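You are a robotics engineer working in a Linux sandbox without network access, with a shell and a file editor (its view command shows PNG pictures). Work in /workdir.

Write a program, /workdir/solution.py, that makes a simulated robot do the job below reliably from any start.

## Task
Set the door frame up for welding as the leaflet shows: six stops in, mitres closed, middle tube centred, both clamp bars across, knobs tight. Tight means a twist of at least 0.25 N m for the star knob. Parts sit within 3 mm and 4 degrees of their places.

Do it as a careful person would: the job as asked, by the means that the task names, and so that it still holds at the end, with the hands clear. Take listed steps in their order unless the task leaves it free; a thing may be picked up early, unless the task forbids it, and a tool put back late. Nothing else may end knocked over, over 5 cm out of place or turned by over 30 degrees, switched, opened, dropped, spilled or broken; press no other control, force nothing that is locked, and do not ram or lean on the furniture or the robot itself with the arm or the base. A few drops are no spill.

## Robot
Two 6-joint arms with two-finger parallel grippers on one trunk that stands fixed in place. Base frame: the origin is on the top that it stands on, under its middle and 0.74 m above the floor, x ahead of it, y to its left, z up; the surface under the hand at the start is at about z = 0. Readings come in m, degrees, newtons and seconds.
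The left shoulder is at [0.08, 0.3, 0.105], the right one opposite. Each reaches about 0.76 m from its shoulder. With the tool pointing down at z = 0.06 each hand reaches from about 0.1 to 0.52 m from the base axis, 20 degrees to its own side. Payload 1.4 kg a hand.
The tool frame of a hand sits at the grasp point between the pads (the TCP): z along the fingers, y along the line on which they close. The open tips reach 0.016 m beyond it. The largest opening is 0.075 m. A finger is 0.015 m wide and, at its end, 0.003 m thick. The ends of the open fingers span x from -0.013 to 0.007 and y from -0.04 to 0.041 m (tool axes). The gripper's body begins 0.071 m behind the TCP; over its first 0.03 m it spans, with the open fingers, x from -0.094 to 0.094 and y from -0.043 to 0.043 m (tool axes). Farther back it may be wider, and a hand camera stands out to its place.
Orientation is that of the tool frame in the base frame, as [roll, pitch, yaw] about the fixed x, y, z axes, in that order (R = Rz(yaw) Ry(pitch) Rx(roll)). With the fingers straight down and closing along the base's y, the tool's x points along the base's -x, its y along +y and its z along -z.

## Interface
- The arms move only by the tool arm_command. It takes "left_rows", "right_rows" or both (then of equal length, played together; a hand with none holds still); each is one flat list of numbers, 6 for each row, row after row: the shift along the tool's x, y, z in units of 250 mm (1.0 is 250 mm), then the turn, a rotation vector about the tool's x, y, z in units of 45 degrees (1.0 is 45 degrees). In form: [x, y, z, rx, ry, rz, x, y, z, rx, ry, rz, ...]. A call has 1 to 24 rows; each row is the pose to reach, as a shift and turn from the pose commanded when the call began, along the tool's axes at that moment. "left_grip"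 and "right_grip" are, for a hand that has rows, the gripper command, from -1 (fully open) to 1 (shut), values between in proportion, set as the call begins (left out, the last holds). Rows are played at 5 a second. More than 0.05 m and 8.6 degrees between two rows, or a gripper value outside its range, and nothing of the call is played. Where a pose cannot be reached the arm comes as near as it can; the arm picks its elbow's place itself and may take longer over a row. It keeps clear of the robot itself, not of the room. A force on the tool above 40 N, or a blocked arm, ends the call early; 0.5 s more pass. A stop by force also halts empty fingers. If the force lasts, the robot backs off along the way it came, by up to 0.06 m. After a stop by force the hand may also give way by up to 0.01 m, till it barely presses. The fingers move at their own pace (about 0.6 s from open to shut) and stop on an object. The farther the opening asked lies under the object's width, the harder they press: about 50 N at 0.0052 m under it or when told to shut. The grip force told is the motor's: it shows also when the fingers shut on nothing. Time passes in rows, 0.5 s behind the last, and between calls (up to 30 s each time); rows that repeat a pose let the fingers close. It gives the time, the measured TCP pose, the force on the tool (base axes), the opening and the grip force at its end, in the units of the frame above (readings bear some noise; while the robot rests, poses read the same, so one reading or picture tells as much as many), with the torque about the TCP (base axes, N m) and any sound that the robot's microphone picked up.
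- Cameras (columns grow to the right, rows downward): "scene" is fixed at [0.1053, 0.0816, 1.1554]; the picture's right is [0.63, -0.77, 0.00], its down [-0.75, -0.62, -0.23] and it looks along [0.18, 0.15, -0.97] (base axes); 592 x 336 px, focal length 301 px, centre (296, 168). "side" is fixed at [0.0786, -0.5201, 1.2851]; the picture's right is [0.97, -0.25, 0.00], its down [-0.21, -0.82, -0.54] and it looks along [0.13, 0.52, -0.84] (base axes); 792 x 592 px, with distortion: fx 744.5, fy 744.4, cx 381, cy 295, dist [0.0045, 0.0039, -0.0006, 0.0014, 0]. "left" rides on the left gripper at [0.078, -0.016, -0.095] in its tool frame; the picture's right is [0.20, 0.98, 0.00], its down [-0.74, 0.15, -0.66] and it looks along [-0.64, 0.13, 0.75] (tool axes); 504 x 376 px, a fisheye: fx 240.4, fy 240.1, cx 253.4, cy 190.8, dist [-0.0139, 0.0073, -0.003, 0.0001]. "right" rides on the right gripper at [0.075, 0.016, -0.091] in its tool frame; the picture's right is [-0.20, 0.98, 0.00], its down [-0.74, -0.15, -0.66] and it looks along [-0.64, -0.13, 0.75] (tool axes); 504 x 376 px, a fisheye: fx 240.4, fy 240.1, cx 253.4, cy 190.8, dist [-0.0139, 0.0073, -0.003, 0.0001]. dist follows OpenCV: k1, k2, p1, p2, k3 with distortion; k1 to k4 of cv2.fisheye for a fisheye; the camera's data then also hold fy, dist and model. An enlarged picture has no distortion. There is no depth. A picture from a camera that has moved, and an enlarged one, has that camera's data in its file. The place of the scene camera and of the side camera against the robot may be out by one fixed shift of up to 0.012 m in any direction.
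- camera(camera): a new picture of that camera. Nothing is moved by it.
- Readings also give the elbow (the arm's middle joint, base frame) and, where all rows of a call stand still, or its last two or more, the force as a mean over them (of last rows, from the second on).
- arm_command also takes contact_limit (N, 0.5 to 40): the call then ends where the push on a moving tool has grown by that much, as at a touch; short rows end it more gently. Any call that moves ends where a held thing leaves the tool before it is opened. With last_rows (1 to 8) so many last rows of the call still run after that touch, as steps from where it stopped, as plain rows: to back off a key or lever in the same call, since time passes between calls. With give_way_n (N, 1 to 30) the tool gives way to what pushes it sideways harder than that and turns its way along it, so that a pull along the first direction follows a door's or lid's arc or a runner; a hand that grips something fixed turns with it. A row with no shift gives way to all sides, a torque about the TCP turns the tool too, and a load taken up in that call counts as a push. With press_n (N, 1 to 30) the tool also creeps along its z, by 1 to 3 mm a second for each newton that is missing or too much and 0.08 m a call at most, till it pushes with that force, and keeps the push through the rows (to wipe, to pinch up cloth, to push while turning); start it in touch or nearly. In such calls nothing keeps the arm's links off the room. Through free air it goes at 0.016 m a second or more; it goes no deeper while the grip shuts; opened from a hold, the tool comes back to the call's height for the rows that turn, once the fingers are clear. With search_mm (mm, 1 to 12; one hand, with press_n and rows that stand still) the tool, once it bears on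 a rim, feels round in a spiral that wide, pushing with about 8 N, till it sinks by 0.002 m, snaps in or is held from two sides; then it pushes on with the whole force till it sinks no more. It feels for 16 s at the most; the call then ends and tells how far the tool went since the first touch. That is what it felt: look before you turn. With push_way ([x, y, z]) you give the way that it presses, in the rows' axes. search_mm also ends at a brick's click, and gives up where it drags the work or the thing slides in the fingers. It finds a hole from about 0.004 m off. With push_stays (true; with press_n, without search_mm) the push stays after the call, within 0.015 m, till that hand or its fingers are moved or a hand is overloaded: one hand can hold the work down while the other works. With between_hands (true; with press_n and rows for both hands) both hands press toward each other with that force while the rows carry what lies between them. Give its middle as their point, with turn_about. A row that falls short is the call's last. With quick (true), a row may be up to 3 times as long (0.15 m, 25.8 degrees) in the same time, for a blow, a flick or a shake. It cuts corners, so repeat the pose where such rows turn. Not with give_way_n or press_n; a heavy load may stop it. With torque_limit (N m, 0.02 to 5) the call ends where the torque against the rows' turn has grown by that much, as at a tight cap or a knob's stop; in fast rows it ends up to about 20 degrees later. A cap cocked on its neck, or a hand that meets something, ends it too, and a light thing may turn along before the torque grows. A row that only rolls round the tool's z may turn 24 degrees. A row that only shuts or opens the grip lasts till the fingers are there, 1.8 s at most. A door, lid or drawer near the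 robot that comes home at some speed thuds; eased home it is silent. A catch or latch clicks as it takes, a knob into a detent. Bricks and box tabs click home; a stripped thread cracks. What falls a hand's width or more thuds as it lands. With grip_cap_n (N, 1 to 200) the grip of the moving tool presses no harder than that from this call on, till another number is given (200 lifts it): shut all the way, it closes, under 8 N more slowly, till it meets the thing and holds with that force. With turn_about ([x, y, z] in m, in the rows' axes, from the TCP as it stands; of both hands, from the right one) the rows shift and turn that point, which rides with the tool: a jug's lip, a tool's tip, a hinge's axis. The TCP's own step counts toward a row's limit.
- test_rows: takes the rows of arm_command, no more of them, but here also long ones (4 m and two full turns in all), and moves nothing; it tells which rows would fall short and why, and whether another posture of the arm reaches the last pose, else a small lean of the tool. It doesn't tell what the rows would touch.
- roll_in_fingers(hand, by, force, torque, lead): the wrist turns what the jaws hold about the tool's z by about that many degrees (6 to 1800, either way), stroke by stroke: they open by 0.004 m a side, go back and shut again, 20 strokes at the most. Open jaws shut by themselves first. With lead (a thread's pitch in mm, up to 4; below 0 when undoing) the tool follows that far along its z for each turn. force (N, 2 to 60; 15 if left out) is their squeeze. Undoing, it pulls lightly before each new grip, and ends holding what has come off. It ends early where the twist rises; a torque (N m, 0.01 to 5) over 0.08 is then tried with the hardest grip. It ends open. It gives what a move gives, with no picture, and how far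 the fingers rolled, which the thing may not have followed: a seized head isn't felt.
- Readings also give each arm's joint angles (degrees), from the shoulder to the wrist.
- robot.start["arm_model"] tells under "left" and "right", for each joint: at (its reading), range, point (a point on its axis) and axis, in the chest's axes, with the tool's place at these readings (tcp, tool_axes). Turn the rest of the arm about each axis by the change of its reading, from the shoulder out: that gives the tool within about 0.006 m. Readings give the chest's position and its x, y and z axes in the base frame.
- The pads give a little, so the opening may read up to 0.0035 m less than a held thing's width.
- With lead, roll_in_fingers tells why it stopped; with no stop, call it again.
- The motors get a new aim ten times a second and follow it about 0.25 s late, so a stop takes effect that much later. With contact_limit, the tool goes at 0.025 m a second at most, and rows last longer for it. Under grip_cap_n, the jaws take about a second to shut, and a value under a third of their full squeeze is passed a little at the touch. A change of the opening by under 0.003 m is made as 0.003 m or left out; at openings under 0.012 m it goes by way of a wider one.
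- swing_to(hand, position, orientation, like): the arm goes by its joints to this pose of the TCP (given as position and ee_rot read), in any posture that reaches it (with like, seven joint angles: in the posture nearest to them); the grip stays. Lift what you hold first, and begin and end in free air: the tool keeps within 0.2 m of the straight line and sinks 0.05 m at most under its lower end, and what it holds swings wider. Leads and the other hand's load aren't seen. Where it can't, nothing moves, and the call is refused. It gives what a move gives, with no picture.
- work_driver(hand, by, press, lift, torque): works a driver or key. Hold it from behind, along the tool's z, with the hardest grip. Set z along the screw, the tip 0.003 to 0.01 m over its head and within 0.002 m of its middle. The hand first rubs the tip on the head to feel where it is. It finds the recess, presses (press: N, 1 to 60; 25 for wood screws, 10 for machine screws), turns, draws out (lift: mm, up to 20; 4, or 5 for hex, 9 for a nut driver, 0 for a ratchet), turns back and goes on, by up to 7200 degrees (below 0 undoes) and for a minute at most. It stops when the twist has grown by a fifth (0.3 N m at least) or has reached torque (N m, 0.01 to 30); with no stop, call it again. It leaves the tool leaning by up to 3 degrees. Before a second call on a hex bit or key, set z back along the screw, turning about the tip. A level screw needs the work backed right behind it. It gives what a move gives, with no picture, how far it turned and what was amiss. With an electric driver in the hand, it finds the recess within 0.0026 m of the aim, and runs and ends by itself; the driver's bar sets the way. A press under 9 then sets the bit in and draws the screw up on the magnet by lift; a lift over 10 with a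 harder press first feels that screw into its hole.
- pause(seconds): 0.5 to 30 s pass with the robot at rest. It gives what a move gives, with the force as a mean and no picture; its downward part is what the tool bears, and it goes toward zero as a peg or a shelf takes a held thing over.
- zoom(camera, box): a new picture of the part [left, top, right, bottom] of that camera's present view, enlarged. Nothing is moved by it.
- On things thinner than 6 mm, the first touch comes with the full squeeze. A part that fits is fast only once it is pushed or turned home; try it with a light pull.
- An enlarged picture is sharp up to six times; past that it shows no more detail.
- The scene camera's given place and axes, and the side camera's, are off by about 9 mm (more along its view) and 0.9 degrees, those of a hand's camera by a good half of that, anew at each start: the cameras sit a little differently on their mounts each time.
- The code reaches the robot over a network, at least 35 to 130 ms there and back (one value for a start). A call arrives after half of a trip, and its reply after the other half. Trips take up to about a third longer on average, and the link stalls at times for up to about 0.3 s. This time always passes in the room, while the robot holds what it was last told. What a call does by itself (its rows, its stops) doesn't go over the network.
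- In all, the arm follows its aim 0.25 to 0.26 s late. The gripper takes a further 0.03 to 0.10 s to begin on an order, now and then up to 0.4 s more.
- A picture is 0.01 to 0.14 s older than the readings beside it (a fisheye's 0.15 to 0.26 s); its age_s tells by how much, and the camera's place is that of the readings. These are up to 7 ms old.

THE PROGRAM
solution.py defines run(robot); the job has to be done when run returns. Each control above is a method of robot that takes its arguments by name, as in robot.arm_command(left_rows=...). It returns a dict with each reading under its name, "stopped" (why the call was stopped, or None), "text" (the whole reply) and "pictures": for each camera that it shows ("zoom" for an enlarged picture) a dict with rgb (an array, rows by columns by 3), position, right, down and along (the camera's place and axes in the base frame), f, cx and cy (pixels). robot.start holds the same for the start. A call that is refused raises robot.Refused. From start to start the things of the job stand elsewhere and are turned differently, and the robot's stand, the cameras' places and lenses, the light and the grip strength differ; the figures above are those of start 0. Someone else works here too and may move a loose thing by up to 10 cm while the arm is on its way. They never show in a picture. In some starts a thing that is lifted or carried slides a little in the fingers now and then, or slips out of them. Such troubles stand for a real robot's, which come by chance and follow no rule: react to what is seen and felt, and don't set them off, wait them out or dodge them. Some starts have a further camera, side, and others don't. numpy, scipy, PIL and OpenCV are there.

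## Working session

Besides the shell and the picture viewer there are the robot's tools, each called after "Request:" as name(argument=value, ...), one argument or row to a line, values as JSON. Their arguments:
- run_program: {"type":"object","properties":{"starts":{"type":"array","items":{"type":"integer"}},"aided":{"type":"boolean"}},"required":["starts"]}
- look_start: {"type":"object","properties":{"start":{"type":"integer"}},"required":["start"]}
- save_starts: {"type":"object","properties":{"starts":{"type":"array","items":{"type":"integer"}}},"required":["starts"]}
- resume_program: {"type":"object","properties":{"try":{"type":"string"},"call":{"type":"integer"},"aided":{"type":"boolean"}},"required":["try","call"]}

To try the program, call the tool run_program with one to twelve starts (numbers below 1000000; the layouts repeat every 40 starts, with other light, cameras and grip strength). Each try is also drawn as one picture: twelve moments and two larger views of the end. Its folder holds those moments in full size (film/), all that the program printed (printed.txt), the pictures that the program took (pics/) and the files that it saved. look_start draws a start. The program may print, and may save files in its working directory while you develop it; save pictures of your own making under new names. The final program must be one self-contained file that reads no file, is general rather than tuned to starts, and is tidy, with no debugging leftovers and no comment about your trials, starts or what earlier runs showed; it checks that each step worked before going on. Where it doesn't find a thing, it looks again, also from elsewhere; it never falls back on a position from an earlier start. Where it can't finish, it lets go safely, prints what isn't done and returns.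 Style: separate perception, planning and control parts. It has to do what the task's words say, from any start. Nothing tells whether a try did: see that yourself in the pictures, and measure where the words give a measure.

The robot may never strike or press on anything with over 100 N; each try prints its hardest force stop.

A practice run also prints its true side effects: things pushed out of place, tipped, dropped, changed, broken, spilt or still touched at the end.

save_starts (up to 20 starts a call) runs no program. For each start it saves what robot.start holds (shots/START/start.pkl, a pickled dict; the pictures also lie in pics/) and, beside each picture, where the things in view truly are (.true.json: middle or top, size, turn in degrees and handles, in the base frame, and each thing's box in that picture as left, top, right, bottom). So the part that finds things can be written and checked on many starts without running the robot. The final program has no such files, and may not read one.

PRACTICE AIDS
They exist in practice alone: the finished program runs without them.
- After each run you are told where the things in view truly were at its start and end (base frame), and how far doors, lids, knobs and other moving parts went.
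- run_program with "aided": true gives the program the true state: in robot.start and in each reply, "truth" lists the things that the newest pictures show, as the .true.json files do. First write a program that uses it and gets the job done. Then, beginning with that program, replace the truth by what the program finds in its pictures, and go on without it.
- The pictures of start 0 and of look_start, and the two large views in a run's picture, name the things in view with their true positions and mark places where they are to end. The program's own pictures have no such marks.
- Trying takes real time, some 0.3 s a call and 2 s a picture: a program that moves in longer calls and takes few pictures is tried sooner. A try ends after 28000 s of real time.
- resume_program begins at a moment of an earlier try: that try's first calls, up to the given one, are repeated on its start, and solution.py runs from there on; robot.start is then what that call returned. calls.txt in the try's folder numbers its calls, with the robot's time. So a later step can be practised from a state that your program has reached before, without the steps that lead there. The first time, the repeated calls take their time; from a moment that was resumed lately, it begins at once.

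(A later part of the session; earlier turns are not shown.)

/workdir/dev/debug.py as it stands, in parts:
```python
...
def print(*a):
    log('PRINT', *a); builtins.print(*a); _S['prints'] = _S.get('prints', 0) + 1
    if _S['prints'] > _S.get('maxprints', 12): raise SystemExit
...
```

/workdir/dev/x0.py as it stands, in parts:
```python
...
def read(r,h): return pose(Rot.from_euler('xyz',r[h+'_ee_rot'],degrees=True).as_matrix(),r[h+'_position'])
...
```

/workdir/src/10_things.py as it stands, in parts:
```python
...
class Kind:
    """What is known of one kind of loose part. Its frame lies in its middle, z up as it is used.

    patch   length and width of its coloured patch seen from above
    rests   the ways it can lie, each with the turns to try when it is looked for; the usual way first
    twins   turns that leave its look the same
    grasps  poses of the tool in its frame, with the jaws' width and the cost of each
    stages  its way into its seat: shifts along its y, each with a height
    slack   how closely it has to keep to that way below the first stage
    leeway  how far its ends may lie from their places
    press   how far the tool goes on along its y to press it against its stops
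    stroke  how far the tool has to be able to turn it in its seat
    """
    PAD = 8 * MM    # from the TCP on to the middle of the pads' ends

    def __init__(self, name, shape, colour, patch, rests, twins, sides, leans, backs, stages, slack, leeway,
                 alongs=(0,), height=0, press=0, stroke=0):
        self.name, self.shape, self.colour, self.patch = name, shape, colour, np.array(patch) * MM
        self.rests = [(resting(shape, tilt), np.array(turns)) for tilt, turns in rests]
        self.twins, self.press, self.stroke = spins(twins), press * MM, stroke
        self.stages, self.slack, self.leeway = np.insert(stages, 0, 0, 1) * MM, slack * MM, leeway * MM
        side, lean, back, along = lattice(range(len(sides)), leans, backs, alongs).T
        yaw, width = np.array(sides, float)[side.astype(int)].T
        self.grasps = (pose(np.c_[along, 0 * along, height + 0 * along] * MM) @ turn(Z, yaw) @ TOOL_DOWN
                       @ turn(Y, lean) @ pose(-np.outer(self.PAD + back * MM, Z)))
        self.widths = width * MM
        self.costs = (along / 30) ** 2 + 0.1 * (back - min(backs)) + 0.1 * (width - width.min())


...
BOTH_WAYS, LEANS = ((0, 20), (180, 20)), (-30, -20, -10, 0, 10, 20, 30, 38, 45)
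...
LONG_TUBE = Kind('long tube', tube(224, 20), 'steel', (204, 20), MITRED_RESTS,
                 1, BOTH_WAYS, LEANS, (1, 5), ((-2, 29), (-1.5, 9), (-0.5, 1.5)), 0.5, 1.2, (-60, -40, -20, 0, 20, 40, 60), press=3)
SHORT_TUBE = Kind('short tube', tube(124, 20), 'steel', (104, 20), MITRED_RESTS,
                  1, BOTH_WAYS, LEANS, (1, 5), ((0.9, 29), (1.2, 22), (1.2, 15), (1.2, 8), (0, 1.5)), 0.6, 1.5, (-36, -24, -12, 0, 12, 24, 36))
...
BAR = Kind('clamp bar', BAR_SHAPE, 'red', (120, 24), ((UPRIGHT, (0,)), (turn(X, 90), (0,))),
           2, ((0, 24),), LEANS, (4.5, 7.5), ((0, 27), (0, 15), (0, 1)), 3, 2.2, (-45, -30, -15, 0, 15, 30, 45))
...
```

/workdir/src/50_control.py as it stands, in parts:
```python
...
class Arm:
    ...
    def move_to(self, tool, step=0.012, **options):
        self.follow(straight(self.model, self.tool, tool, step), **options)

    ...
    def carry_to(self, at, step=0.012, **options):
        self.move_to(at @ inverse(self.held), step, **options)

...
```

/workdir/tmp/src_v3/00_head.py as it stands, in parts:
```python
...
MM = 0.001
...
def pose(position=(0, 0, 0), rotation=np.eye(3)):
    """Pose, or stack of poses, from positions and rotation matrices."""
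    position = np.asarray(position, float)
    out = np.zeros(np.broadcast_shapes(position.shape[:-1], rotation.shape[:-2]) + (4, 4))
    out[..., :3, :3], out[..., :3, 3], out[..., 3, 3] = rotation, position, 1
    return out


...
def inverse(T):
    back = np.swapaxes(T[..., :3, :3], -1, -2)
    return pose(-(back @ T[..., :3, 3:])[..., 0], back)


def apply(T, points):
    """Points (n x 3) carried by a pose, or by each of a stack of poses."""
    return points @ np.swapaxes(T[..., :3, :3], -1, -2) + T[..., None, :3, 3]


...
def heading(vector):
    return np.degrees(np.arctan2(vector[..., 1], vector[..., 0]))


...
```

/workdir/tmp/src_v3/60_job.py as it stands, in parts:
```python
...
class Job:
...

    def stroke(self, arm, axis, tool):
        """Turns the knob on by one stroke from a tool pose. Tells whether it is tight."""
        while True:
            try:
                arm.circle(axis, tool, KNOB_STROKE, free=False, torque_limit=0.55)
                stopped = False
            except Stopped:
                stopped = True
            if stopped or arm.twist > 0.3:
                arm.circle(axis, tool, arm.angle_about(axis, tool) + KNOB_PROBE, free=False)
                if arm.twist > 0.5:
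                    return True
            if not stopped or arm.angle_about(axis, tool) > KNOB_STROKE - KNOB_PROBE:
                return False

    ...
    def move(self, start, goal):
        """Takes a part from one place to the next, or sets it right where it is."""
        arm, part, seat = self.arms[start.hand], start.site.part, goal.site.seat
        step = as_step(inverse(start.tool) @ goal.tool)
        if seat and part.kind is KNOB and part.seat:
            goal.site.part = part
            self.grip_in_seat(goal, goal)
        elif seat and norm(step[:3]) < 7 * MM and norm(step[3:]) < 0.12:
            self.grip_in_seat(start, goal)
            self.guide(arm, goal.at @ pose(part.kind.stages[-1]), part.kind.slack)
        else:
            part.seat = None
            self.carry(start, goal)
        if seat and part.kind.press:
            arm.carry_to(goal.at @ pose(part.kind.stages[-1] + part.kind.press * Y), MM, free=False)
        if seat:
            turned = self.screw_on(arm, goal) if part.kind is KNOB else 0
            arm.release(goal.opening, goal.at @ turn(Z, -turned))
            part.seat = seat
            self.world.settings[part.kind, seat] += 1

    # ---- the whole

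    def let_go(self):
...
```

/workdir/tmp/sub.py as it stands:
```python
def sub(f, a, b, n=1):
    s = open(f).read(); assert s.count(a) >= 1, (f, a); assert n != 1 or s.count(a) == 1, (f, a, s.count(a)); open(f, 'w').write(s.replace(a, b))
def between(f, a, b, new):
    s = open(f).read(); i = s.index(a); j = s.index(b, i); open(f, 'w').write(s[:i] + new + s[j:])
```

View /workdir/runs/030_start31/sheet02.jpg

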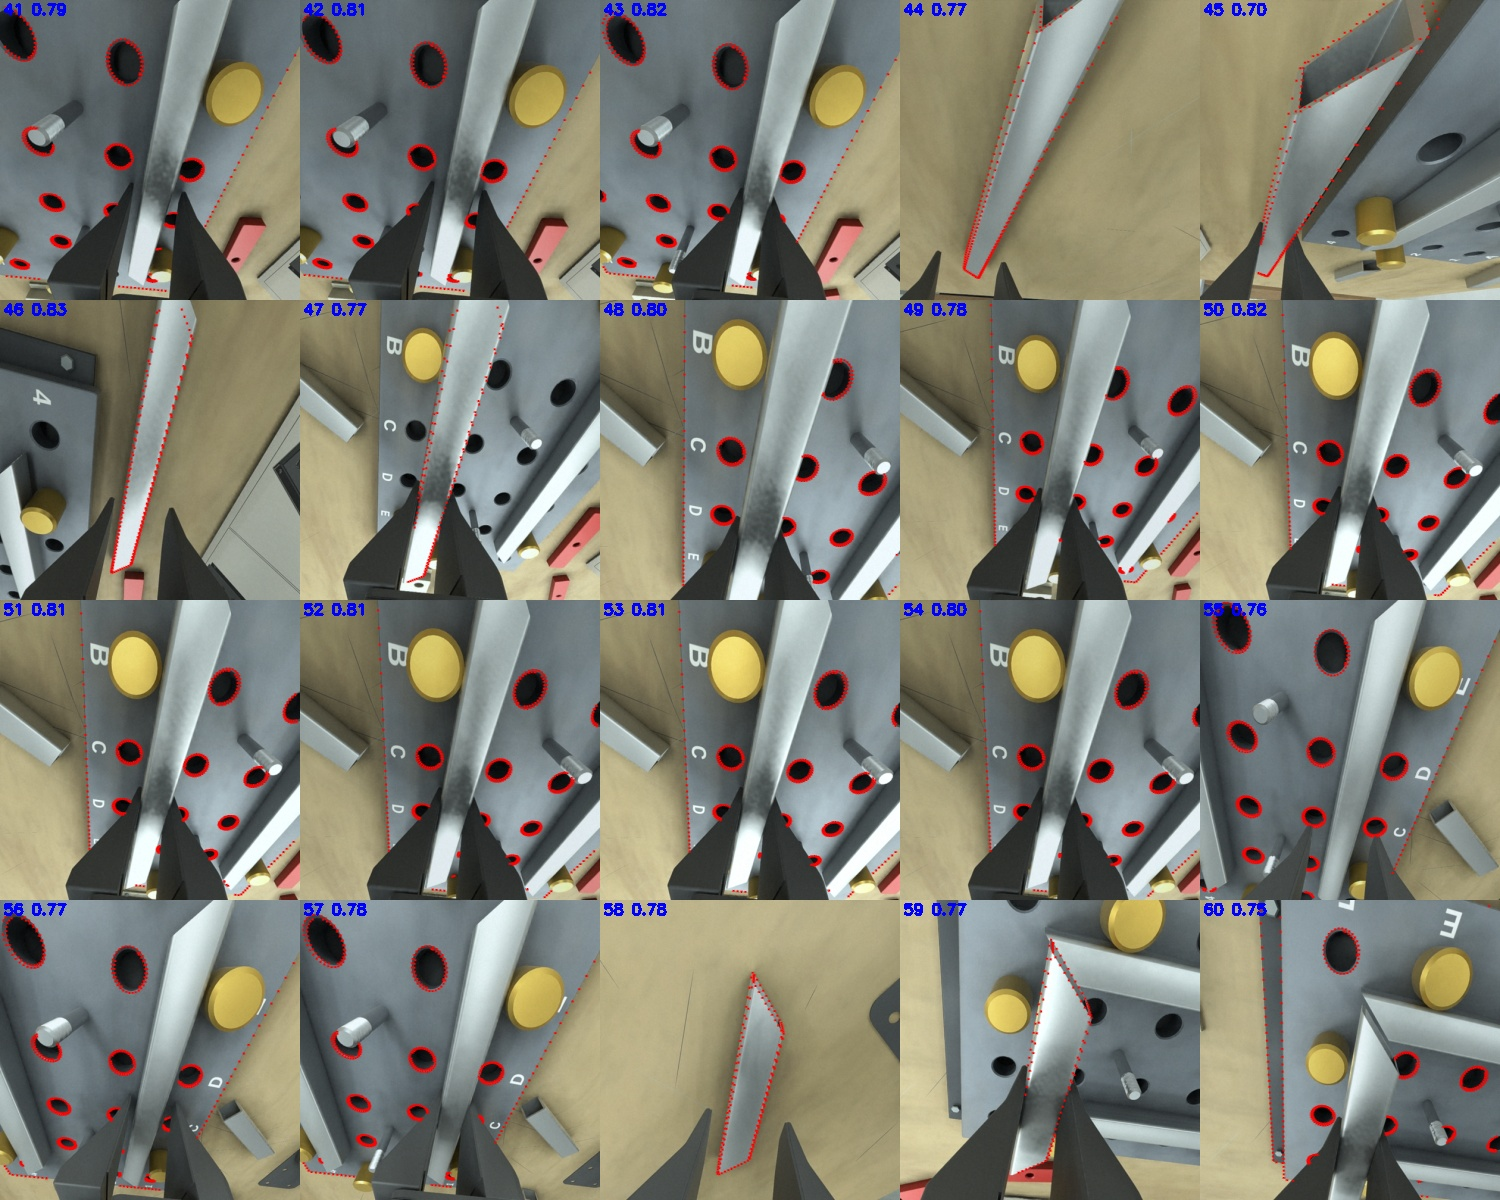

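```bash
cd /workdir && python3 - <<'EOF'
exec(open('tmp/sub.py').read())
f='src/10_things.py'
sub(f,"""        self.costs = (along / 30) ** 2 + 0.1 * (back - min(backs)) + 0.1 * (width - width.min())
""","""        seen = apply(inverse(self.grasps), shape.corners) - self.EYE
        out_of_view = np.clip(heading(seen[..., ::-2]).max(1) - 5, 0, 15)
        self.costs = (along / 35) ** 2 + (out_of_view / 12) ** 2 + 0.1 * (back - min(backs) + width - width.min())
""")
sub(f,"""    PAD = 8 * MM    # from the TCP on to the middle of the pads' ends
""","""    PAD = 8 * MM                            # from the TCP on to the middle of the pads' ends
    EYE = np.array([0.078, 0, -0.095])      # about where a hand's camera sits; its view ends just beyond it in x
""")
sub(f,"(-60, -40, -20, 0, 20, 40, 60), press=3","(-50, -38, -25, 0, 25, 38, 50), press=4")
sub(f,"    press   how far the tool goes on along its y to press it against its stops","    press   how far a finger pushes it on along its y, against its stops, once it is let go")
f='src/60_job.py'
sub(f,"""        if seat and part.kind.press:
            arm.carry_to(goal.at @ pose(part.kind.stages[-1] + part.kind.press * Y), MM, free=False)
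""","")
sub(f,"""            self.world.settings[part.kind, seat] += 1
""","""            self.world.settings[part.kind, seat] += 1
            if part.kind.press:
                self.press_home(arm, goal)
""")
sub(f,"""    def stroke(self, arm, axis, tool):""","""    def press_home(self, arm, hold):
        \"\"\"Pushes a part that has been let go with one of the open fingers, so that it lines up on its stops.\"\"\"
        tool, way = arm.tool, (hold.opening - hold.width) / 2 + hold.site.kind.press
        arm.move_to(pose(way * hold.at[:3, 1]) @ tool, 3 * MM, free=False)
        arm.move_to(tool)

    def stroke(self, arm, axis, tool):""")
EOF
python3 - <<'EOF'
exec(open('/workdir/dev/lib.py').read())
for k in (LONG_TUBE,SHORT_TUBE,BAR):
    print(k.name); print(k.costs.reshape(-1,len(LEANS),2,7)[0,:,0])
EOF
./b.sh
```

```text
long tube
[[2.04 1.18 0.51 1.56 2.07 2.74 3.6 ]
 [2.04 1.18 0.51 1.56 2.07 2.74 3.6 ]
 [2.04 1.18 0.51 1.56 2.07 2.74 3.6 ]
 [2.04 1.18 0.51 1.46 2.07 2.74 3.6 ]
 [2.04 1.18 0.51 0.89 2.07 2.74 3.6 ]
 [2.04 1.18 0.51 0.41 2.07 2.74 3.6 ]
 [2.04 1.18 0.51 0.1  1.25 2.39 3.6 ]
 [2.04 1.18 0.51 0.   0.77 1.69 2.83]
 [2.04 1.18 0.51 0.   0.55 1.33 2.33]]
short tube
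[[1.06 0.47 0.12 0.   0.12 0.47 1.23]
 [1.06 0.47 0.12 0.   0.12 0.47 1.42]
 [1.06 0.47 0.12 0.   0.12 0.47 1.42]
 [1.06 0.47 0.12 0.   0.12 0.47 1.38]
 [1.06 0.47 0.12 0.   0.12 0.47 1.23]
 [1.06 0.47 0.12 0.   0.12 0.47 1.1 ]
 [1.06 0.47 0.12 0.   0.12 0.47 1.06]
 [1.06 0.47 0.12 0.   0.12 0.47 1.06]
 [1.06 0.47 0.12 0.   0.12 0.47 1.06]]
clamp bar
[[1.65 0.73 0.18 0.   0.18 0.73 2.32]
 [1.65 0.73 0.18 0.   0.18 0.74 2.55]
 [1.65 0.73 0.18 0.   0.18 0.76 2.54]
 [1.65 0.73 0.18 0.   0.18 0.76 2.33]
 [1.65 0.73 0.18 0.   0.18 0.74 2.04]
 [1.65 0.73 0.18 0.   0.18 0.73 1.79]
 [1.65 0.73 0.18 0.   0.18 0.73 1.66]
 [1.65 0.73 0.18 0.   0.18 0.73 1.65]
 [1.65 0.73 0.18 0.   0.18 0.73 1.65]]
2365 solution.py
```

Request:
run_program(
  starts=[31,17,18,19,20,21,22,24,25,26,29,30],
  aided=true,
)

```text
start 31: the program ran to its end; ended at 2223 s after 1664 calls; force stops 0; side effects: none; picture: runs/034_start31/film.png
truly, at the start (base frame, m): round stop middle [0.163, 0.026, 0.021], turned 130.0 degrees; round stop middle [0.204, 0.194, 0.021], turned 46.0 degrees; round stop middle [0.114, 0.144, 0.021], turned -125.0 degrees; round stop middle [0.189, -0.166, 0.021], turned 104.0 degrees; round stop middle [0.238, -0.137, 0.021], turned -87.0 degrees; round stop middle [0.451, -0.035, 0.021], turned 157.0 degrees; long frame tube middle [0.478, 0.662, 0.01], turned -109.0 degrees; long frame tube middle [0.38, 0.562, 0.01], turned -85.0 degrees; short frame tube middle [0.317, 0.548, 0.01], turned -97.0 degrees; short frame tube middle [0.108, 0.474, 0.01], turned 122.0 degrees; middle tube middle [0.187, 0.282, 0.01], turned -35.0 degrees; clamp bar middle [0.594, 0.017, 0.006], turned -151.0 degrees; clamp bar middle [0.518, 0.164,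 0.006], turned 8.0 degrees; star knob middle [0.379, -0.027, 0.015], turned 91.0 degrees; star knob middle [0.464, -0.149, 0.015], turned -154.0 degrees; door frame leaflet middle [0.672, 0.325, 0.133], turned -89.0 degrees
truly, at the end (base frame, m): round stop middle [0.275, 0.175, 0.03], turned 101.0 degrees; round stop middle [0.275, 0.325, 0.03], turned 0.0 degrees; round stop middle [0.425, 0.325, 0.03], turned 40.0 degrees; round stop middle [0.325, 0.125, 0.03], turned -43.0 degrees; round stop middle [0.425, 0.175, 0.03], turned 169.0 degrees; round stop middle [0.375, 0.375, 0.03], turned 54.0 degrees; long frame tube middle [0.297, 0.249, 0.034], turned -90.0 degrees; long frame tube middle [0.403, 0.25, 0.034], turned 90.0 degrees; short frame tube middle [0.35, 0.352, 0.034], turned -179.0 degrees; short frame tube middle [0.35, 0.148, 0.034], turned 0.0 degrees; middle tube middle [0.351, 0.249, 0.034], turned -180.0 degrees; clamp bar middle [0.349, 0.2, 0.05], turned -90.0 degrees; clamp bar middle [0.351, 0.3, 0.05], turned -90.0 degrees; star knob middle [0.35, 0.3, 0.07], turned -150.0 degrees; star knob middle [0.35, 0.2, 0.07], turned 163.0 degrees
Looking again: stopped in row 6 (left hand): the held thing left the tool; the commanded pose is now the measured one.
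The door frame is set up.

start 17: the program ran to its end; ended at 2480 s after 1928 calls; force stops 0; side effects: none; picture: runs/034_start17/film.png
truly, at the start (base frame, m): round stop middle [0.127, 0.043, 0.021], turned 4.0 degrees; round stop middle [0.163, 0.102, 0.021], turned 58.0 degrees; round stop middle [0.134, -0.019, 0.021], turned -23.0 degrees; round stop middle [0.114, -0.106, 0.021], turned 150.0 degrees; round stop middle [0.065, -0.152, 0.021], turned 14.0 degrees; round stop middle [0.353, -0.067, 0.012], turned -179.0 degrees; long frame tube middle [0.499, 0.554, 0.01], turned -104.0 degrees; long frame tube middle [0.419, 0.457, 0.01], turned -86.0 degrees; short frame tube middle [0.344, 0.449, 0.01], turned -86.0 degrees; short frame tube middle [0.217, 0.623, 0.01], turned 37.0 degrees; middle tube middle [0.243, 0.373, 0.01], turned 69.0 degrees; clamp bar middle [0.55, -0.137, 0.006], turned 16.0 degrees; clamp bar middle [0.501, 0.223, 0.006], turned 28.0 degrees; star knob middle [0.463, -0.058, 0.015], turned -109.0 degrees; star knob middle [0.428, -0.132, 0.015], turned -62.0 degrees; door frame leaflet middle [0.663, 0.207, 0.133], turned -90.0 degrees
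truly, at the end (base frame, m): round stop middle [0.275, 0.225, 0.03], turned 93.0 degrees; round stop middle [0.425, 0.075, 0.03], turned -161.0 degrees; round stop middle [0.275, 0.075, 0.03], turned 80.0 degrees; round stop middle [0.425, 0.225, 0.03], turned -166.0 degrees; round stop middle [0.325, 0.025, 0.03], turned 106.0 degrees; round stop middle [0.375, 0.275, 0.03], turned -175.0 degrees; long frame tube middle [0.297, 0.15, 0.034], turned -90.0 degrees; long frame tube middle [0.403, 0.15, 0.034], turned 90.0 degrees; short frame tube middle [0.35, 0.047, 0.034], turned -1.0 degrees; short frame tube middle [0.351, 0.252, 0.034], turned -179.0 degrees; middle tube middle [0.349, 0.15, 0.034], turned 0.0 degrees; clamp bar middle [0.35, 0.1, 0.05], turned -89.0 degrees; clamp bar middle [0.35, 0.199, 0.05], turned 90.0 degrees; star knob middle [0.35, 0.1, 0.07], turned 165.0 degrees; star knob middle [0.35, 0.2, 0.07], turned -159.0 degrees
Looking again: a stop is not where it was seen.
Looking again: a middle tube does not go into its place.
The door frame is set up.

start 18: the program ran to its end; ended at 2923 s after 2147 calls; force stops 0; side effects: none; picture: runs/034_start18/film.png
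truly, at the start (base frame, m): round stop middle [0.156, 0.211, 0.021], turned 163.0 degrees; round stop middle [0.215, -0.209, 0.021], turned 140.0 degrees; round stop middle [0.37, -0.242, 0.021], turned 71.0 degrees; round stop middle [0.293, -0.357, 0.021], turned 35.0 degrees; round stop middle [0.161, -0.211, 0.021], turned 152.0 degrees; round stop middle [0.476, -0.101, 0.021], turned -157.0 degrees; long frame tube middle [0.554, 0.471, 0.01], turned 8.0 degrees; long frame tube middle [0.283, 0.466, 0.01], turned -90.0 degrees; short frame tube middle [0.404, 0.418, 0.01], turned -97.0 degrees; short frame tube middle [0.162, 0.469, 0.01], turned 16.0 degrees; middle tube middle [0.18, 0.301, 0.01], turned 133.0 degrees; clamp bar middle [0.493, 0.032, 0.006], turned 167.0 degrees; clamp bar middle [0.442, -0.182, 0.006], turned -98.0 degrees; star knob middle [0.171, -0.071, 0.015], turned -71.0 degrees; star knob middle [0.606, -0.118, 0.015], turned -45.0 degrees; door frame leaflet middle [0.652, 0.158, 0.133], turned -89.0 degrees
truly, at the end (base frame, m): round stop middle [0.425, 0.225, 0.03], turned -149.0 degrees; round stop middle [0.275, 0.075, 0.03], turned 35.0 degrees; round stop middle [0.325, 0.025, 0.03], turned -64.0 degrees; round stop middle [0.275, 0.225, 0.03], turned 53.0 degrees; round stop middle [0.375, 0.275, 0.03], turned 135.0 degrees; round stop middle [0.425, 0.075, 0.03], turned -6.0 degrees; long frame tube middle [0.297, 0.15, 0.034], turned -90.0 degrees; long frame tube middle [0.403, 0.15, 0.034], turned 90.0 degrees; short frame tube middle [0.35, 0.253, 0.034], turned 180.0 degrees; short frame tube middle [0.35, 0.049, 0.034], turned 0.0 degrees; middle tube middle [0.35, 0.15, 0.034], turned 180.0 degrees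; clamp bar middle [0.351, 0.2, 0.05], turned 90.0 degrees; clamp bar middle [0.349, 0.1, 0.05], turned -90.0 degrees; star knob middle [0.35, 0.2, 0.07], turned 37.0 degrees; star knob middle [0.35, 0.1, 0.07], turned -24.0 degrees
Looking again: a stop is not where it was seen.
Looking again: a stop does not go into its place.
The door frame is set up.

start 19: the program ran to its end; ended at 2371 s after 1621 calls; force stops 0; side effects: none; picture: runs/034_start19/film.png
truly, at the start (base frame, m): round stop middle [0.219, -0.227, 0.021], turned 165.0 degrees; round stop middle [0.164, 0.03, 0.021], turned 129.0 degrees; round stop middle [0.197, -0.3, 0.021], turned -105.0 degrees; round stop middle [0.211, -0.329, 0.012], turned -67.0 degrees; round stop middle [0.203, -0.058, 0.021], turned 12.0 degrees; round stop middle [0.677, -0.121, 0.021], turned -101.0 degrees; long frame tube middle [0.494, 0.364, 0.01], turned 95.0 degrees; long frame tube middle [0.427, 0.372, 0.01], turned -87.0 degrees; short frame tube middle [0.225, 0.245, 0.01], turned -97.0 degrees; short frame tube middle [0.311, 0.37, 0.01], turned 165.0 degrees; middle tube middle [0.23, 0.472, 0.01], turned 70.0 degrees; clamp bar middle [0.522, -0.149, 0.006], turned 125.0 degrees; clamp bar middle [0.358, -0.182, 0.006], turned -8.0 degrees; star knob middle [0.482, -0.313, 0.015], turned -77.0 degrees; star knob middle [0.381, -0.299, 0.015], turned -105.0 degrees; door frame leaflet middle [0.655, 0.147, 0.133], turned -98.0 degrees
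truly, at the end (base frame, m): round stop middle [0.275, -0.025, 0.03], turned 92.0 degrees; round stop middle [0.425, 0.125, 0.03], turned -52.0 degrees; round stop middle [0.325, -0.075, 0.03], turned 60.0 degrees; round stop middle [0.375, 0.175, 0.03], turned 46.0 degrees; round stop middle [0.275, 0.125, 0.03], turned -34.0 degrees; round stop middle [0.425, -0.025, 0.03], turned -71.0 degrees; long frame tube middle [0.297, 0.051, 0.034], turned -90.0 degrees; long frame tube middle [0.403, 0.05, 0.034], turned 90.0 degrees; short frame tube middle [0.35, 0.152, 0.034], turned -180.0 degrees; short frame tube middle [0.349, -0.052, 0.034], turned 0.0 degrees; middle tube middle [0.35, 0.049, 0.034], turned 1.0 degrees; clamp bar middle [0.35, 0.0, 0.05], turned 90.0 degrees; clamp bar middle [0.35, 0.1, 0.05], turned -90.0 degrees; star knob middle [0.35, 0.1, 0.07], turned -139.0 degrees; star knob middle [0.35, 0.0, 0.07], turned -155.0 degrees
The door frame is set up.

start 20: the program ran to its end; ended at 2313 s after 1880 calls; force stops 0; side effects: none; picture: runs/034_start20/film.png
truly, at the start (base frame, m): round stop middle [0.343, -0.147, 0.021], turned -136.0 degrees; round stop middle [0.208, -0.116, 0.021], turned -124.0 degrees; round stop middle [0.576, -0.307, 0.021], turned 177.0 degrees; round stop middle [0.489, 0.088, 0.021], turned -131.0 degrees; round stop middle [0.114, -0.158, 0.021], turned 119.0 degrees; round stop middle [0.18, 0.072, 0.021], turned 108.0 degrees; long frame tube middle [0.561, 0.41, 0.01], turned -65.0 degrees; long frame tube middle [0.357, 0.369, 0.01], turned -102.0 degrees; short frame tube middle [0.455, 0.333, 0.01], turned -79.0 degrees; short frame tube middle [0.23, 0.316,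 0.01], turned -109.0 degrees; middle tube middle [0.161, 0.156, 0.01], turned 92.0 degrees; clamp bar middle [0.375, -0.37, 0.006], turned -180.0 degrees; clamp bar middle [0.445, -0.244, 0.006], turned -91.0 degrees; star knob middle [0.221, -0.052, 0.015], turned 110.0 degrees; star knob middle [0.51, -0.399, 0.015], turned 121.0 degrees; door frame leaflet middle [0.633, 0.027, 0.133], turned -91.0 degrees
truly, at the end (base frame, m): round stop middle [0.325, -0.075, 0.03], turned 180.0 degrees; round stop middle [0.275, 0.125, 0.03], turned 56.0 degrees; round stop middle [0.425, -0.025, 0.03], turned -137.0 degrees; round stop middle [0.425, 0.125, 0.03], turned 4.0 degrees; round stop middle [0.375, 0.175, 0.03], turned 13.0 degrees; round stop middle [0.275, -0.025, 0.03], turned 106.0 degrees; long frame tube middle [0.403, 0.05, 0.034], turned 90.0 degrees; long frame tube middle [0.297, 0.05, 0.034], turned -90.0 degrees; short frame tube middle [0.35, 0.151, 0.034], turned 180.0 degrees; short frame tube middle [0.35, -0.052, 0.034], turned 0.0 degrees; middle tube middle [0.35, 0.049, 0.034], turned -1.0 degrees; clamp bar middle [0.35, 0.101, 0.05], turned -90.0 degrees; clamp bar middle [0.351, 0.0, 0.05], turned -90.0 degrees; star knob middle [0.35, 0.1, 0.07], turned 71.0 degrees; star knob middle [0.35, 0.0, 0.07], turned 101.0 degrees
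The door frame is set up.

start 21: the program ran to its end; ended at 2105 s after 1551 calls; force stops 0; side effects: none; picture: runs/034_start21/film.png
truly, at the start (base frame, m): round stop middle [0.122, -0.172, 0.021], turned 179.0 degrees; round stop middle [0.146, -0.096, 0.021], turned -10.0 degrees; round stop middle [0.11, 0.074, 0.021], turned -19.0 degrees; round stop middle [0.655, -0.236, 0.021], turned 25.0 degrees; round stop middle [0.394, -0.063, 0.021], turned -140.0 degrees; round stop middle [0.202, -0.14, 0.021], turned -116.0 degrees; long frame tube middle [0.479, 0.441, 0.01], turned 105.0 degrees; long frame tube middle [0.391, 0.474, 0.01], turned -87.0 degrees; short frame tube middle [0.316, 0.418, 0.01], turned -105.0 degrees; short frame tube middle [0.185, 0.446, 0.01], turned 5.0 degrees; middle tube middle [0.302, 0.598, 0.01], turned 149.0 degrees; clamp bar middle [0.49, -0.063, 0.006], turned -25.0 degrees; clamp bar middle [0.499, 0.069, 0.006], turned 35.0 degrees; star knob middle [0.383, -0.125, 0.015], turned 20.0 degrees; star knob middle [0.519, -0.25, 0.015], turned 93.0 degrees; door frame leaflet middle [0.656, 0.222, 0.133], turned -90.0 degrees
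truly, at the end (base frame, m): round stop middle [0.425, 0.075, 0.03], turned 60.0 degrees; round stop middle [0.275, 0.075, 0.03], turned 156.0 degrees; round stop middle [0.375, 0.275, 0.03], turned 168.0 degrees; round stop middle [0.425, 0.225, 0.03], turned 25.0 degrees; round stop middle [0.325, 0.025, 0.03], turned 26.0 degrees; round stop middle [0.275, 0.225, 0.03], turned 65.0 degrees; long frame tube middle [0.297, 0.15, 0.034], turned -90.0 degrees; long frame tube middle [0.403, 0.15, 0.034], turned 90.0 degrees; short frame tube middle [0.35, 0.253, 0.034], turned -180.0 degrees; short frame tube middle [0.351, 0.047, 0.034], turned 0.0 degrees; middle tube middle [0.351, 0.15, 0.034], turned 0.0 degrees; clamp bar middle [0.35, 0.099, 0.05], turned -90.0 degrees; clamp bar middle [0.35, 0.2, 0.05], turned 90.0 degrees; star knob middle [0.35, 0.2, 0.07], turned -103.0 degrees; star knob middle [0.35, 0.1, 0.07], turned -131.0 degrees
Looking again: a stop is not where it was seen.
The door frame is set up.

start 22: the program ran to its end; ended at 2048 s after 1600 calls; force stops 0; side effects: none; picture: runs/034_start22/film.png
truly, at the start (base frame, m): round stop middle [0.171, 0.135, 0.021], turned 67.0 degrees; round stop middle [0.205, -0.17, 0.021], turned 41.0 degrees; round stop middle [0.231, 0.182, 0.021], turned 98.0 degrees; round stop middle [0.337, -0.124, 0.021], turned -176.0 degrees; round stop middle [0.054, 0.079, 0.021], turned 129.0 degrees; round stop middle [0.199, -0.001, 0.021], turned -171.0 degrees; long frame tube middle [0.482, 0.584, 0.01], turned -108.0 degrees; long frame tube middle [0.381, 0.555, 0.01], turned -95.0 degrees; short frame tube middle [0.279, 0.528, 0.01], turned -98.0 degrees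; short frame tube middle [0.14, 0.603, 0.01], turned -50.0 degrees; middle tube middle [0.228, 0.468, 0.01], turned -95.0 degrees; clamp bar middle [0.526, -0.015, 0.006], turned -72.0 degrees; clamp bar middle [0.512, 0.205, 0.006], turned -15.0 degrees; star knob middle [0.348, -0.191, 0.015], turned 0.0 degrees; star knob middle [0.396, -0.129, 0.015], turned -70.0 degrees
truly, at the end (base frame, m): round stop middle [0.275, 0.175, 0.03], turned 67.0 degrees; round stop middle [0.425, 0.175, 0.03], turned -64.0 degrees; round stop middle [0.275, 0.325, 0.03], turned 98.0 degrees; round stop middle [0.325, 0.125, 0.03], turned -102.0 degrees; round stop middle [0.375, 0.375, 0.03], turned 127.0 degrees; round stop middle [0.425, 0.325, 0.03], turned -170.0 degrees; long frame tube middle [0.297, 0.251, 0.034], turned -90.0 degrees; long frame tube middle [0.403, 0.25, 0.034], turned 90.0 degrees; short frame tube middle [0.351, 0.352, 0.034], turned 180.0 degrees; short frame tube middle [0.35, 0.147, 0.034], turned 0.0 degrees; middle tube middle [0.351, 0.25, 0.034], turned 180.0 degrees; clamp bar middle [0.35, 0.2, 0.05], turned -90.0 degrees; clamp bar middle [0.349, 0.3, 0.05], turned 90.0 degrees; star knob middle [0.35, 0.3, 0.07], turned 102.0 degrees; star knob middle [0.35, 0.2, 0.07], turned -111.0 degrees
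Looking again: a star knob has slid too far in the fingers.
The door frame is set up.

start 24: the program ran to its end; ended at 2520 s after 2006 calls; force stops 0; side effects: none; picture: runs/034_start24/film.png
truly, at the start (base frame, m): round stop middle [0.182, 0.043, 0.021], turned 78.0 degrees; round stop middle [0.204, -0.229, 0.012], turned -94.0 degrees; round stop middle [0.13, -0.216, 0.021], turned 53.0 degrees; round stop middle [0.477, -0.23, 0.021], turned -114.0 degrees; round stop middle [0.24, -0.136, 0.021], turned 50.0 degrees; round stop middle [0.23, -0.082, 0.021], turned 19.0 degrees; long frame tube middle [0.511, 0.435, 0.01], turned -87.0 degrees; long frame tube middle [0.454, 0.395, 0.01], turned -98.0 degrees; short frame tube middle [0.348, 0.332, 0.01], turned -72.0 degrees; short frame tube middle [0.285, 0.377, 0.01], turned 88.0 degrees; middle tube middle [0.124, 0.181, 0.01], turned 49.0 degrees; clamp bar middle [0.132, -0.034, 0.006], turned -173.0 degrees; clamp bar middle [0.393, -0.256, 0.006], turned 11.0 degrees; star knob middle [0.49, -0.145, 0.015], turned -22.0 degrees; star knob middle [0.398, -0.13, 0.015], turned 151.0 degrees; door frame leaflet middle [0.657, 0.109, 0.133], turned -89.0 degrees
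truly, at the end (base frame, m): round stop middle [0.275, 0.125, 0.03], turned 33.0 degrees; round stop middle [0.375, 0.175, 0.03], turned -56.0 degrees; round stop middle [0.425, 0.125, 0.03], turned 99.0 degrees; round stop middle [0.325, -0.075, 0.03], turned 171.0 degrees; round stop middle [0.425, -0.025, 0.03], turned -70.0 degrees; round stop middle [0.275, -0.025, 0.03], turned 18.0 degrees; long frame tube middle [0.297, 0.051, 0.034], turned -90.0 degrees; long frame tube middle [0.403, 0.05, 0.034], turned 90.0 degrees; short frame tube middle [0.35, -0.052, 0.034], turned 0.0 degrees; short frame tube middle [0.351, 0.153, 0.034], turned -180.0 degrees; middle tube middle [0.351, 0.05, 0.034], turned -180.0 degrees; clamp bar middle [0.351, 0.1, 0.05], turned -90.0 degrees; clamp bar middle [0.351, 0.0, 0.05], turned -90.0 degrees; star knob middle [0.35, 0.1, 0.07], turned 42.0 degrees; star knob middle [0.35, 0.0, 0.07], turned 43.0 degrees
Looking again: a stop does not go into its place.
The door frame is set up.

start 25: the program ran to its end; ended at 3071 s after 2866 calls; force stops 0; side effects: none; picture: runs/034_start25/film.png
truly, at the start (base frame, m): round stop middle [0.195, -0.029, 0.021], turned -96.0 degrees; round stop middle [0.128, -0.401, 0.021], turned -176.0 degrees; round stop middle [0.202, -0.254, 0.021], turned -78.0 degrees; round stop middle [0.401, -0.379, 0.021], turned -69.0 degrees; round stop middle [0.152, -0.255, 0.021], turned 87.0 degrees; round stop middle [0.382, -0.614, 0.021], turned -95.0 degrees; long frame tube middle [0.546, 0.223, 0.01], turned 41.0 degrees; long frame tube middle [0.386, 0.164, 0.01], turned -88.0 degrees; short frame tube middle [0.33, 0.12, 0.01], turned -90.0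 degrees; short frame tube middle [0.199, 0.115, 0.01], turned -92.0 degrees; middle tube middle [0.512, 0.048, 0.01], turned 17.0 degrees; clamp bar middle [0.44, -0.583, 0.006], turned 176.0 degrees; clamp bar middle [0.477, -0.458, 0.006], turned -58.0 degrees; star knob middle [0.289, -0.525, 0.015], turned 109.0 degrees; star knob middle [0.504, -0.357, 0.015], turned -74.0 degrees
truly, at the end (base frame, m): round stop middle [0.275, -0.075, 0.03], turned -50.0 degrees; round stop middle [0.425, -0.075, 0.03], turned -40.0 degrees; round stop middle [0.275, -0.225, 0.03], turned -47.0 degrees; round stop middle [0.425, -0.225, 0.03], turned -54.0 degrees; round stop middle [0.375, -0.025, 0.03], turned -94.0 degrees; round stop middle [0.325, -0.275, 0.03], turned 56.0 degrees; long frame tube middle [0.403, -0.151, 0.034], turned 91.0 degrees; long frame tube middle [0.297, -0.15, 0.034], turned -90.0 degrees; short frame tube middle [0.185, -0.082, 0.01], turned 32.0 degrees; short frame tube middle [0.203, 0.106, 0.01], turned -91.0 degrees; middle tube middle [0.512, 0.048, 0.01], turned 17.0 degrees; clamp bar middle [0.44, -0.583, 0.006], turned 176.0 degrees; clamp bar middle [0.477, -0.458, 0.006], turned -58.0 degrees; star knob middle [0.289, -0.525, 0.015], turned 109.0 degrees; star knob middle [0.504, -0.357, 0.015], turned -74.0 degrees
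Looking again: stopped in row 7 (left hand): the held thing left the tool; the commanded pose is now the measured one.
Looking again: a short tube does not go into its place.
Looking again: a short tube does not go into its place.
Looking again: a short tube does not go into its place.
Looking again: a short tube does not go into its place.
Looking again: a short tube does not go into its place.
Looking again: a short tube does not go into its place.
Looking again: a short tube does not go into its place.
Looking again: a short tube does not go into its place.
Not done: no short tube at column A; no short tube at column F; no middle tube at the middle; no clamp bar at the left stud; no clamp bar at the right stud; no star knob at the left stud; no star knob at the right stud.

start 26: the program ran to its end; ended at 2434 s after 1866 calls; force stops 0; side effects: none; picture: runs/034_start26/film.png
truly, at the start (base frame, m): round stop middle [0.373, 0.054, 0.021], turned -101.0 degrees; round stop middle [0.215, 0.042, 0.021], turned -160.0 degrees; round stop middle [0.103, 0.009, 0.021], turned 51.0 degrees; round stop middle [0.228, 0.205, 0.021], turned 109.0 degrees; round stop middle [0.204, -0.129, 0.021], turned 153.0 degrees; round stop middle [0.426, -0.169, 0.021], turned -125.0 degrees; long frame tube middle [0.532, 0.588, 0.01], turned 8.0 degrees; long frame tube middle [0.387, 0.563, 0.01], turned -86.0 degrees; short frame tube middle [0.267, 0.528, 0.01], turned -88.0 degrees; short frame tube middle [0.109, 0.501, 0.01], turned -125.0 degrees; middle tube middle [0.221, 0.753, 0.01], turned 87.0 degrees; clamp bar middle [0.558, -0.123, 0.006], turned 26.0 degrees; clamp bar middle [0.469, -0.031, 0.006], turned 11.0 degrees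; star knob middle [0.325, -0.169, 0.015], turned -39.0 degrees; star knob middle [0.476, 0.202, 0.015], turned 34.0 degrees; door frame leaflet middle [0.644, 0.299, 0.133], turned -93.0 degrees
truly, at the end (base frame, m): round stop middle [0.275, 0.175, 0.03], turned -146.0 degrees; round stop middle [0.425, 0.325, 0.03], turned 155.0 degrees; round stop middle [0.325, 0.125, 0.03], turned 96.0 degrees; round stop middle [0.275, 0.325, 0.03], turned 110.0 degrees; round stop middle [0.425, 0.175, 0.03], turned 18.0 degrees; round stop middle [0.375, 0.375, 0.03], turned -83.0 degrees; long frame tube middle [0.297, 0.25, 0.034], turned -90.0 degrees; long frame tube middle [0.403, 0.25, 0.034], turned 90.0 degrees; short frame tube middle [0.35, 0.352, 0.034], turned 180.0 degrees; short frame tube middle [0.351, 0.148, 0.034], turned -1.0 degrees; middle tube middle [0.35, 0.249, 0.034], turned 0.0 degrees; clamp bar middle [0.349, 0.199, 0.05], turned 90.0 degrees; clamp bar middle [0.35, 0.299, 0.05], turned 90.0 degrees; star knob middle [0.35, 0.2, 0.07], turned 155.0 degrees; star knob middle [0.35, 0.3, 0.07], turned 80.0 degrees
Looking again: stopped in row 11 (left hand): the held thing left the tool; the commanded pose is now the measured one.
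Looking again: stopped in row 10 (left hand): the held thing left the tool; the commanded pose is now the measured one.
The door frame is set up.

start 29: the program ran to its end; ended at 2011 s after 1372 calls; force stops 0; side effects: none; picture: runs/034_start29/film.png
truly, at the start (base frame, m): round stop middle [0.165, -0.058, 0.021], turned -30.0 degrees; round stop middle [0.389, 0.003, 0.021], turned 27.0 degrees; round stop middle [0.305, -0.147, 0.021], turned 126.0 degrees; round stop middle [0.197, 0.212, 0.021], turned -116.0 degrees; round stop middle [0.508, 0.281, 0.021], turned -2.0 degrees; round stop middle [0.14, 0.247, 0.021], turned -63.0 degrees; long frame tube middle [0.453, 0.655, 0.01], turned 104.0 degrees; long frame tube middle [0.388, 0.578, 0.01], turned -90.0 degrees; short frame tube middle [0.324, 0.509, 0.01], turned -88.0 degrees; short frame tube middle [0.224, 0.565, 0.01], turned 6.0 degrees; middle tube middle [0.195, 0.737, 0.01], turned -87.0 degrees; clamp bar middle [0.526, 0.019, 0.006], turned -179.0 degrees; clamp bar middle [0.476, -0.232, 0.006], turned 5.0 degrees; star knob middle [0.455, -0.056, 0.015], turned 18.0 degrees; star knob middle [0.509, 0.143, 0.015], turned 4.0 degrees; door frame leaflet middle [0.673, 0.278, 0.133], turned -86.0 degrees
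truly, at the end (base frame, m): round stop middle [0.425, 0.175, 0.03], turned 136.0 degrees; round stop middle [0.425, 0.325, 0.03], turned -33.0 degrees; round stop middle [0.325, 0.125, 0.03], turned -100.0 degrees; round stop middle [0.275, 0.325, 0.03], turned -130.0 degrees; round stop middle [0.275, 0.175, 0.03], turned -105.0 degrees; round stop middle [0.375, 0.375, 0.03], turned -3.0 degrees; long frame tube middle [0.297, 0.25, 0.034], turned -90.0 degrees; long frame tube middle [0.403, 0.25, 0.034], turned 90.0 degrees; short frame tube middle [0.35, 0.353, 0.034], turned 180.0 degrees; short frame tube middle [0.35, 0.148, 0.034], turned 0.0 degrees; middle tube middle [0.351, 0.249, 0.034], turned -179.0 degrees; clamp bar middle [0.349, 0.299, 0.05], turned 90.0 degrees; clamp bar middle [0.35, 0.2, 0.05], turned 90.0 degrees; star knob middle [0.35, 0.2, 0.07], turned -170.0 degrees; star knob middle [0.35, 0.3, 0.07], turned -24.0 degrees
The door frame is set up.

start 30: the program ran to its end; ended at 2139 s after 1572 calls; force stops 0; side effects: none; picture: runs/034_start30/film.png
truly, at the start (base frame, m): round stop middle [0.151, 0.074, 0.021], turned 133.0 degrees; round stop middle [0.125, 0.135, 0.021], turned 106.0 degrees; round stop middle [0.148, 0.021, 0.021], turned -99.0 degrees; round stop middle [0.082, -0.055, 0.021], turned 155.0 degrees; round stop middle [0.205, 0.005, 0.021], turned 101.0 degrees; round stop middle [0.398, -0.325, 0.021], turned -94.0 degrees; long frame tube middle [0.474, 0.549, 0.01], turned 88.0 degrees; long frame tube middle [0.419, 0.478, 0.01], turned -97.0 degrees; short frame tube middle [0.304, 0.434, 0.01], turned 121.0 degrees; short frame tube middle [0.183, 0.424, 0.01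], turned 38.0 degrees; middle tube middle [0.258, 0.576, 0.01], turned -4.0 degrees; clamp bar middle [0.494, 0.051, 0.006], turned 153.0 degrees; clamp bar middle [0.471, -0.191, 0.006], turned 70.0 degrees; star knob middle [0.266, -0.225, 0.015], turned -67.0 degrees; star knob middle [0.489, -0.061, 0.015], turned -16.0 degrees
truly, at the end (base frame, m): round stop middle [0.275, 0.075, 0.03], turned 102.0 degrees; round stop middle [0.425, 0.225, 0.03], turned -164.0 degrees; round stop middle [0.375, 0.275, 0.03], turned -128.0 degrees; round stop middle [0.425, 0.075, 0.03], turned -144.0 degrees; round stop middle [0.275, 0.225, 0.03], turned 102.0 degrees; round stop middle [0.325, 0.025, 0.03], turned 165.0 degrees; long frame tube middle [0.297, 0.15, 0.034], turned -90.0 degrees; long frame tube middle [0.403, 0.15, 0.034], turned 90.0 degrees; short frame tube middle [0.349, 0.048, 0.034], turned 0.0 degrees; short frame tube middle [0.35, 0.252, 0.034], turned -180.0 degrees; middle tube middle [0.35, 0.15, 0.034], turned 1.0 degrees; clamp bar middle [0.35, 0.099, 0.05], turned 90.0 degrees; clamp bar middle [0.351, 0.2, 0.05], turned -90.0 degrees; star knob middle [0.35, 0.2, 0.07], turned -41.0 degrees; star knob middle [0.35, 0.1, 0.07], turned 42.0 degrees
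The door frame is set up.
```

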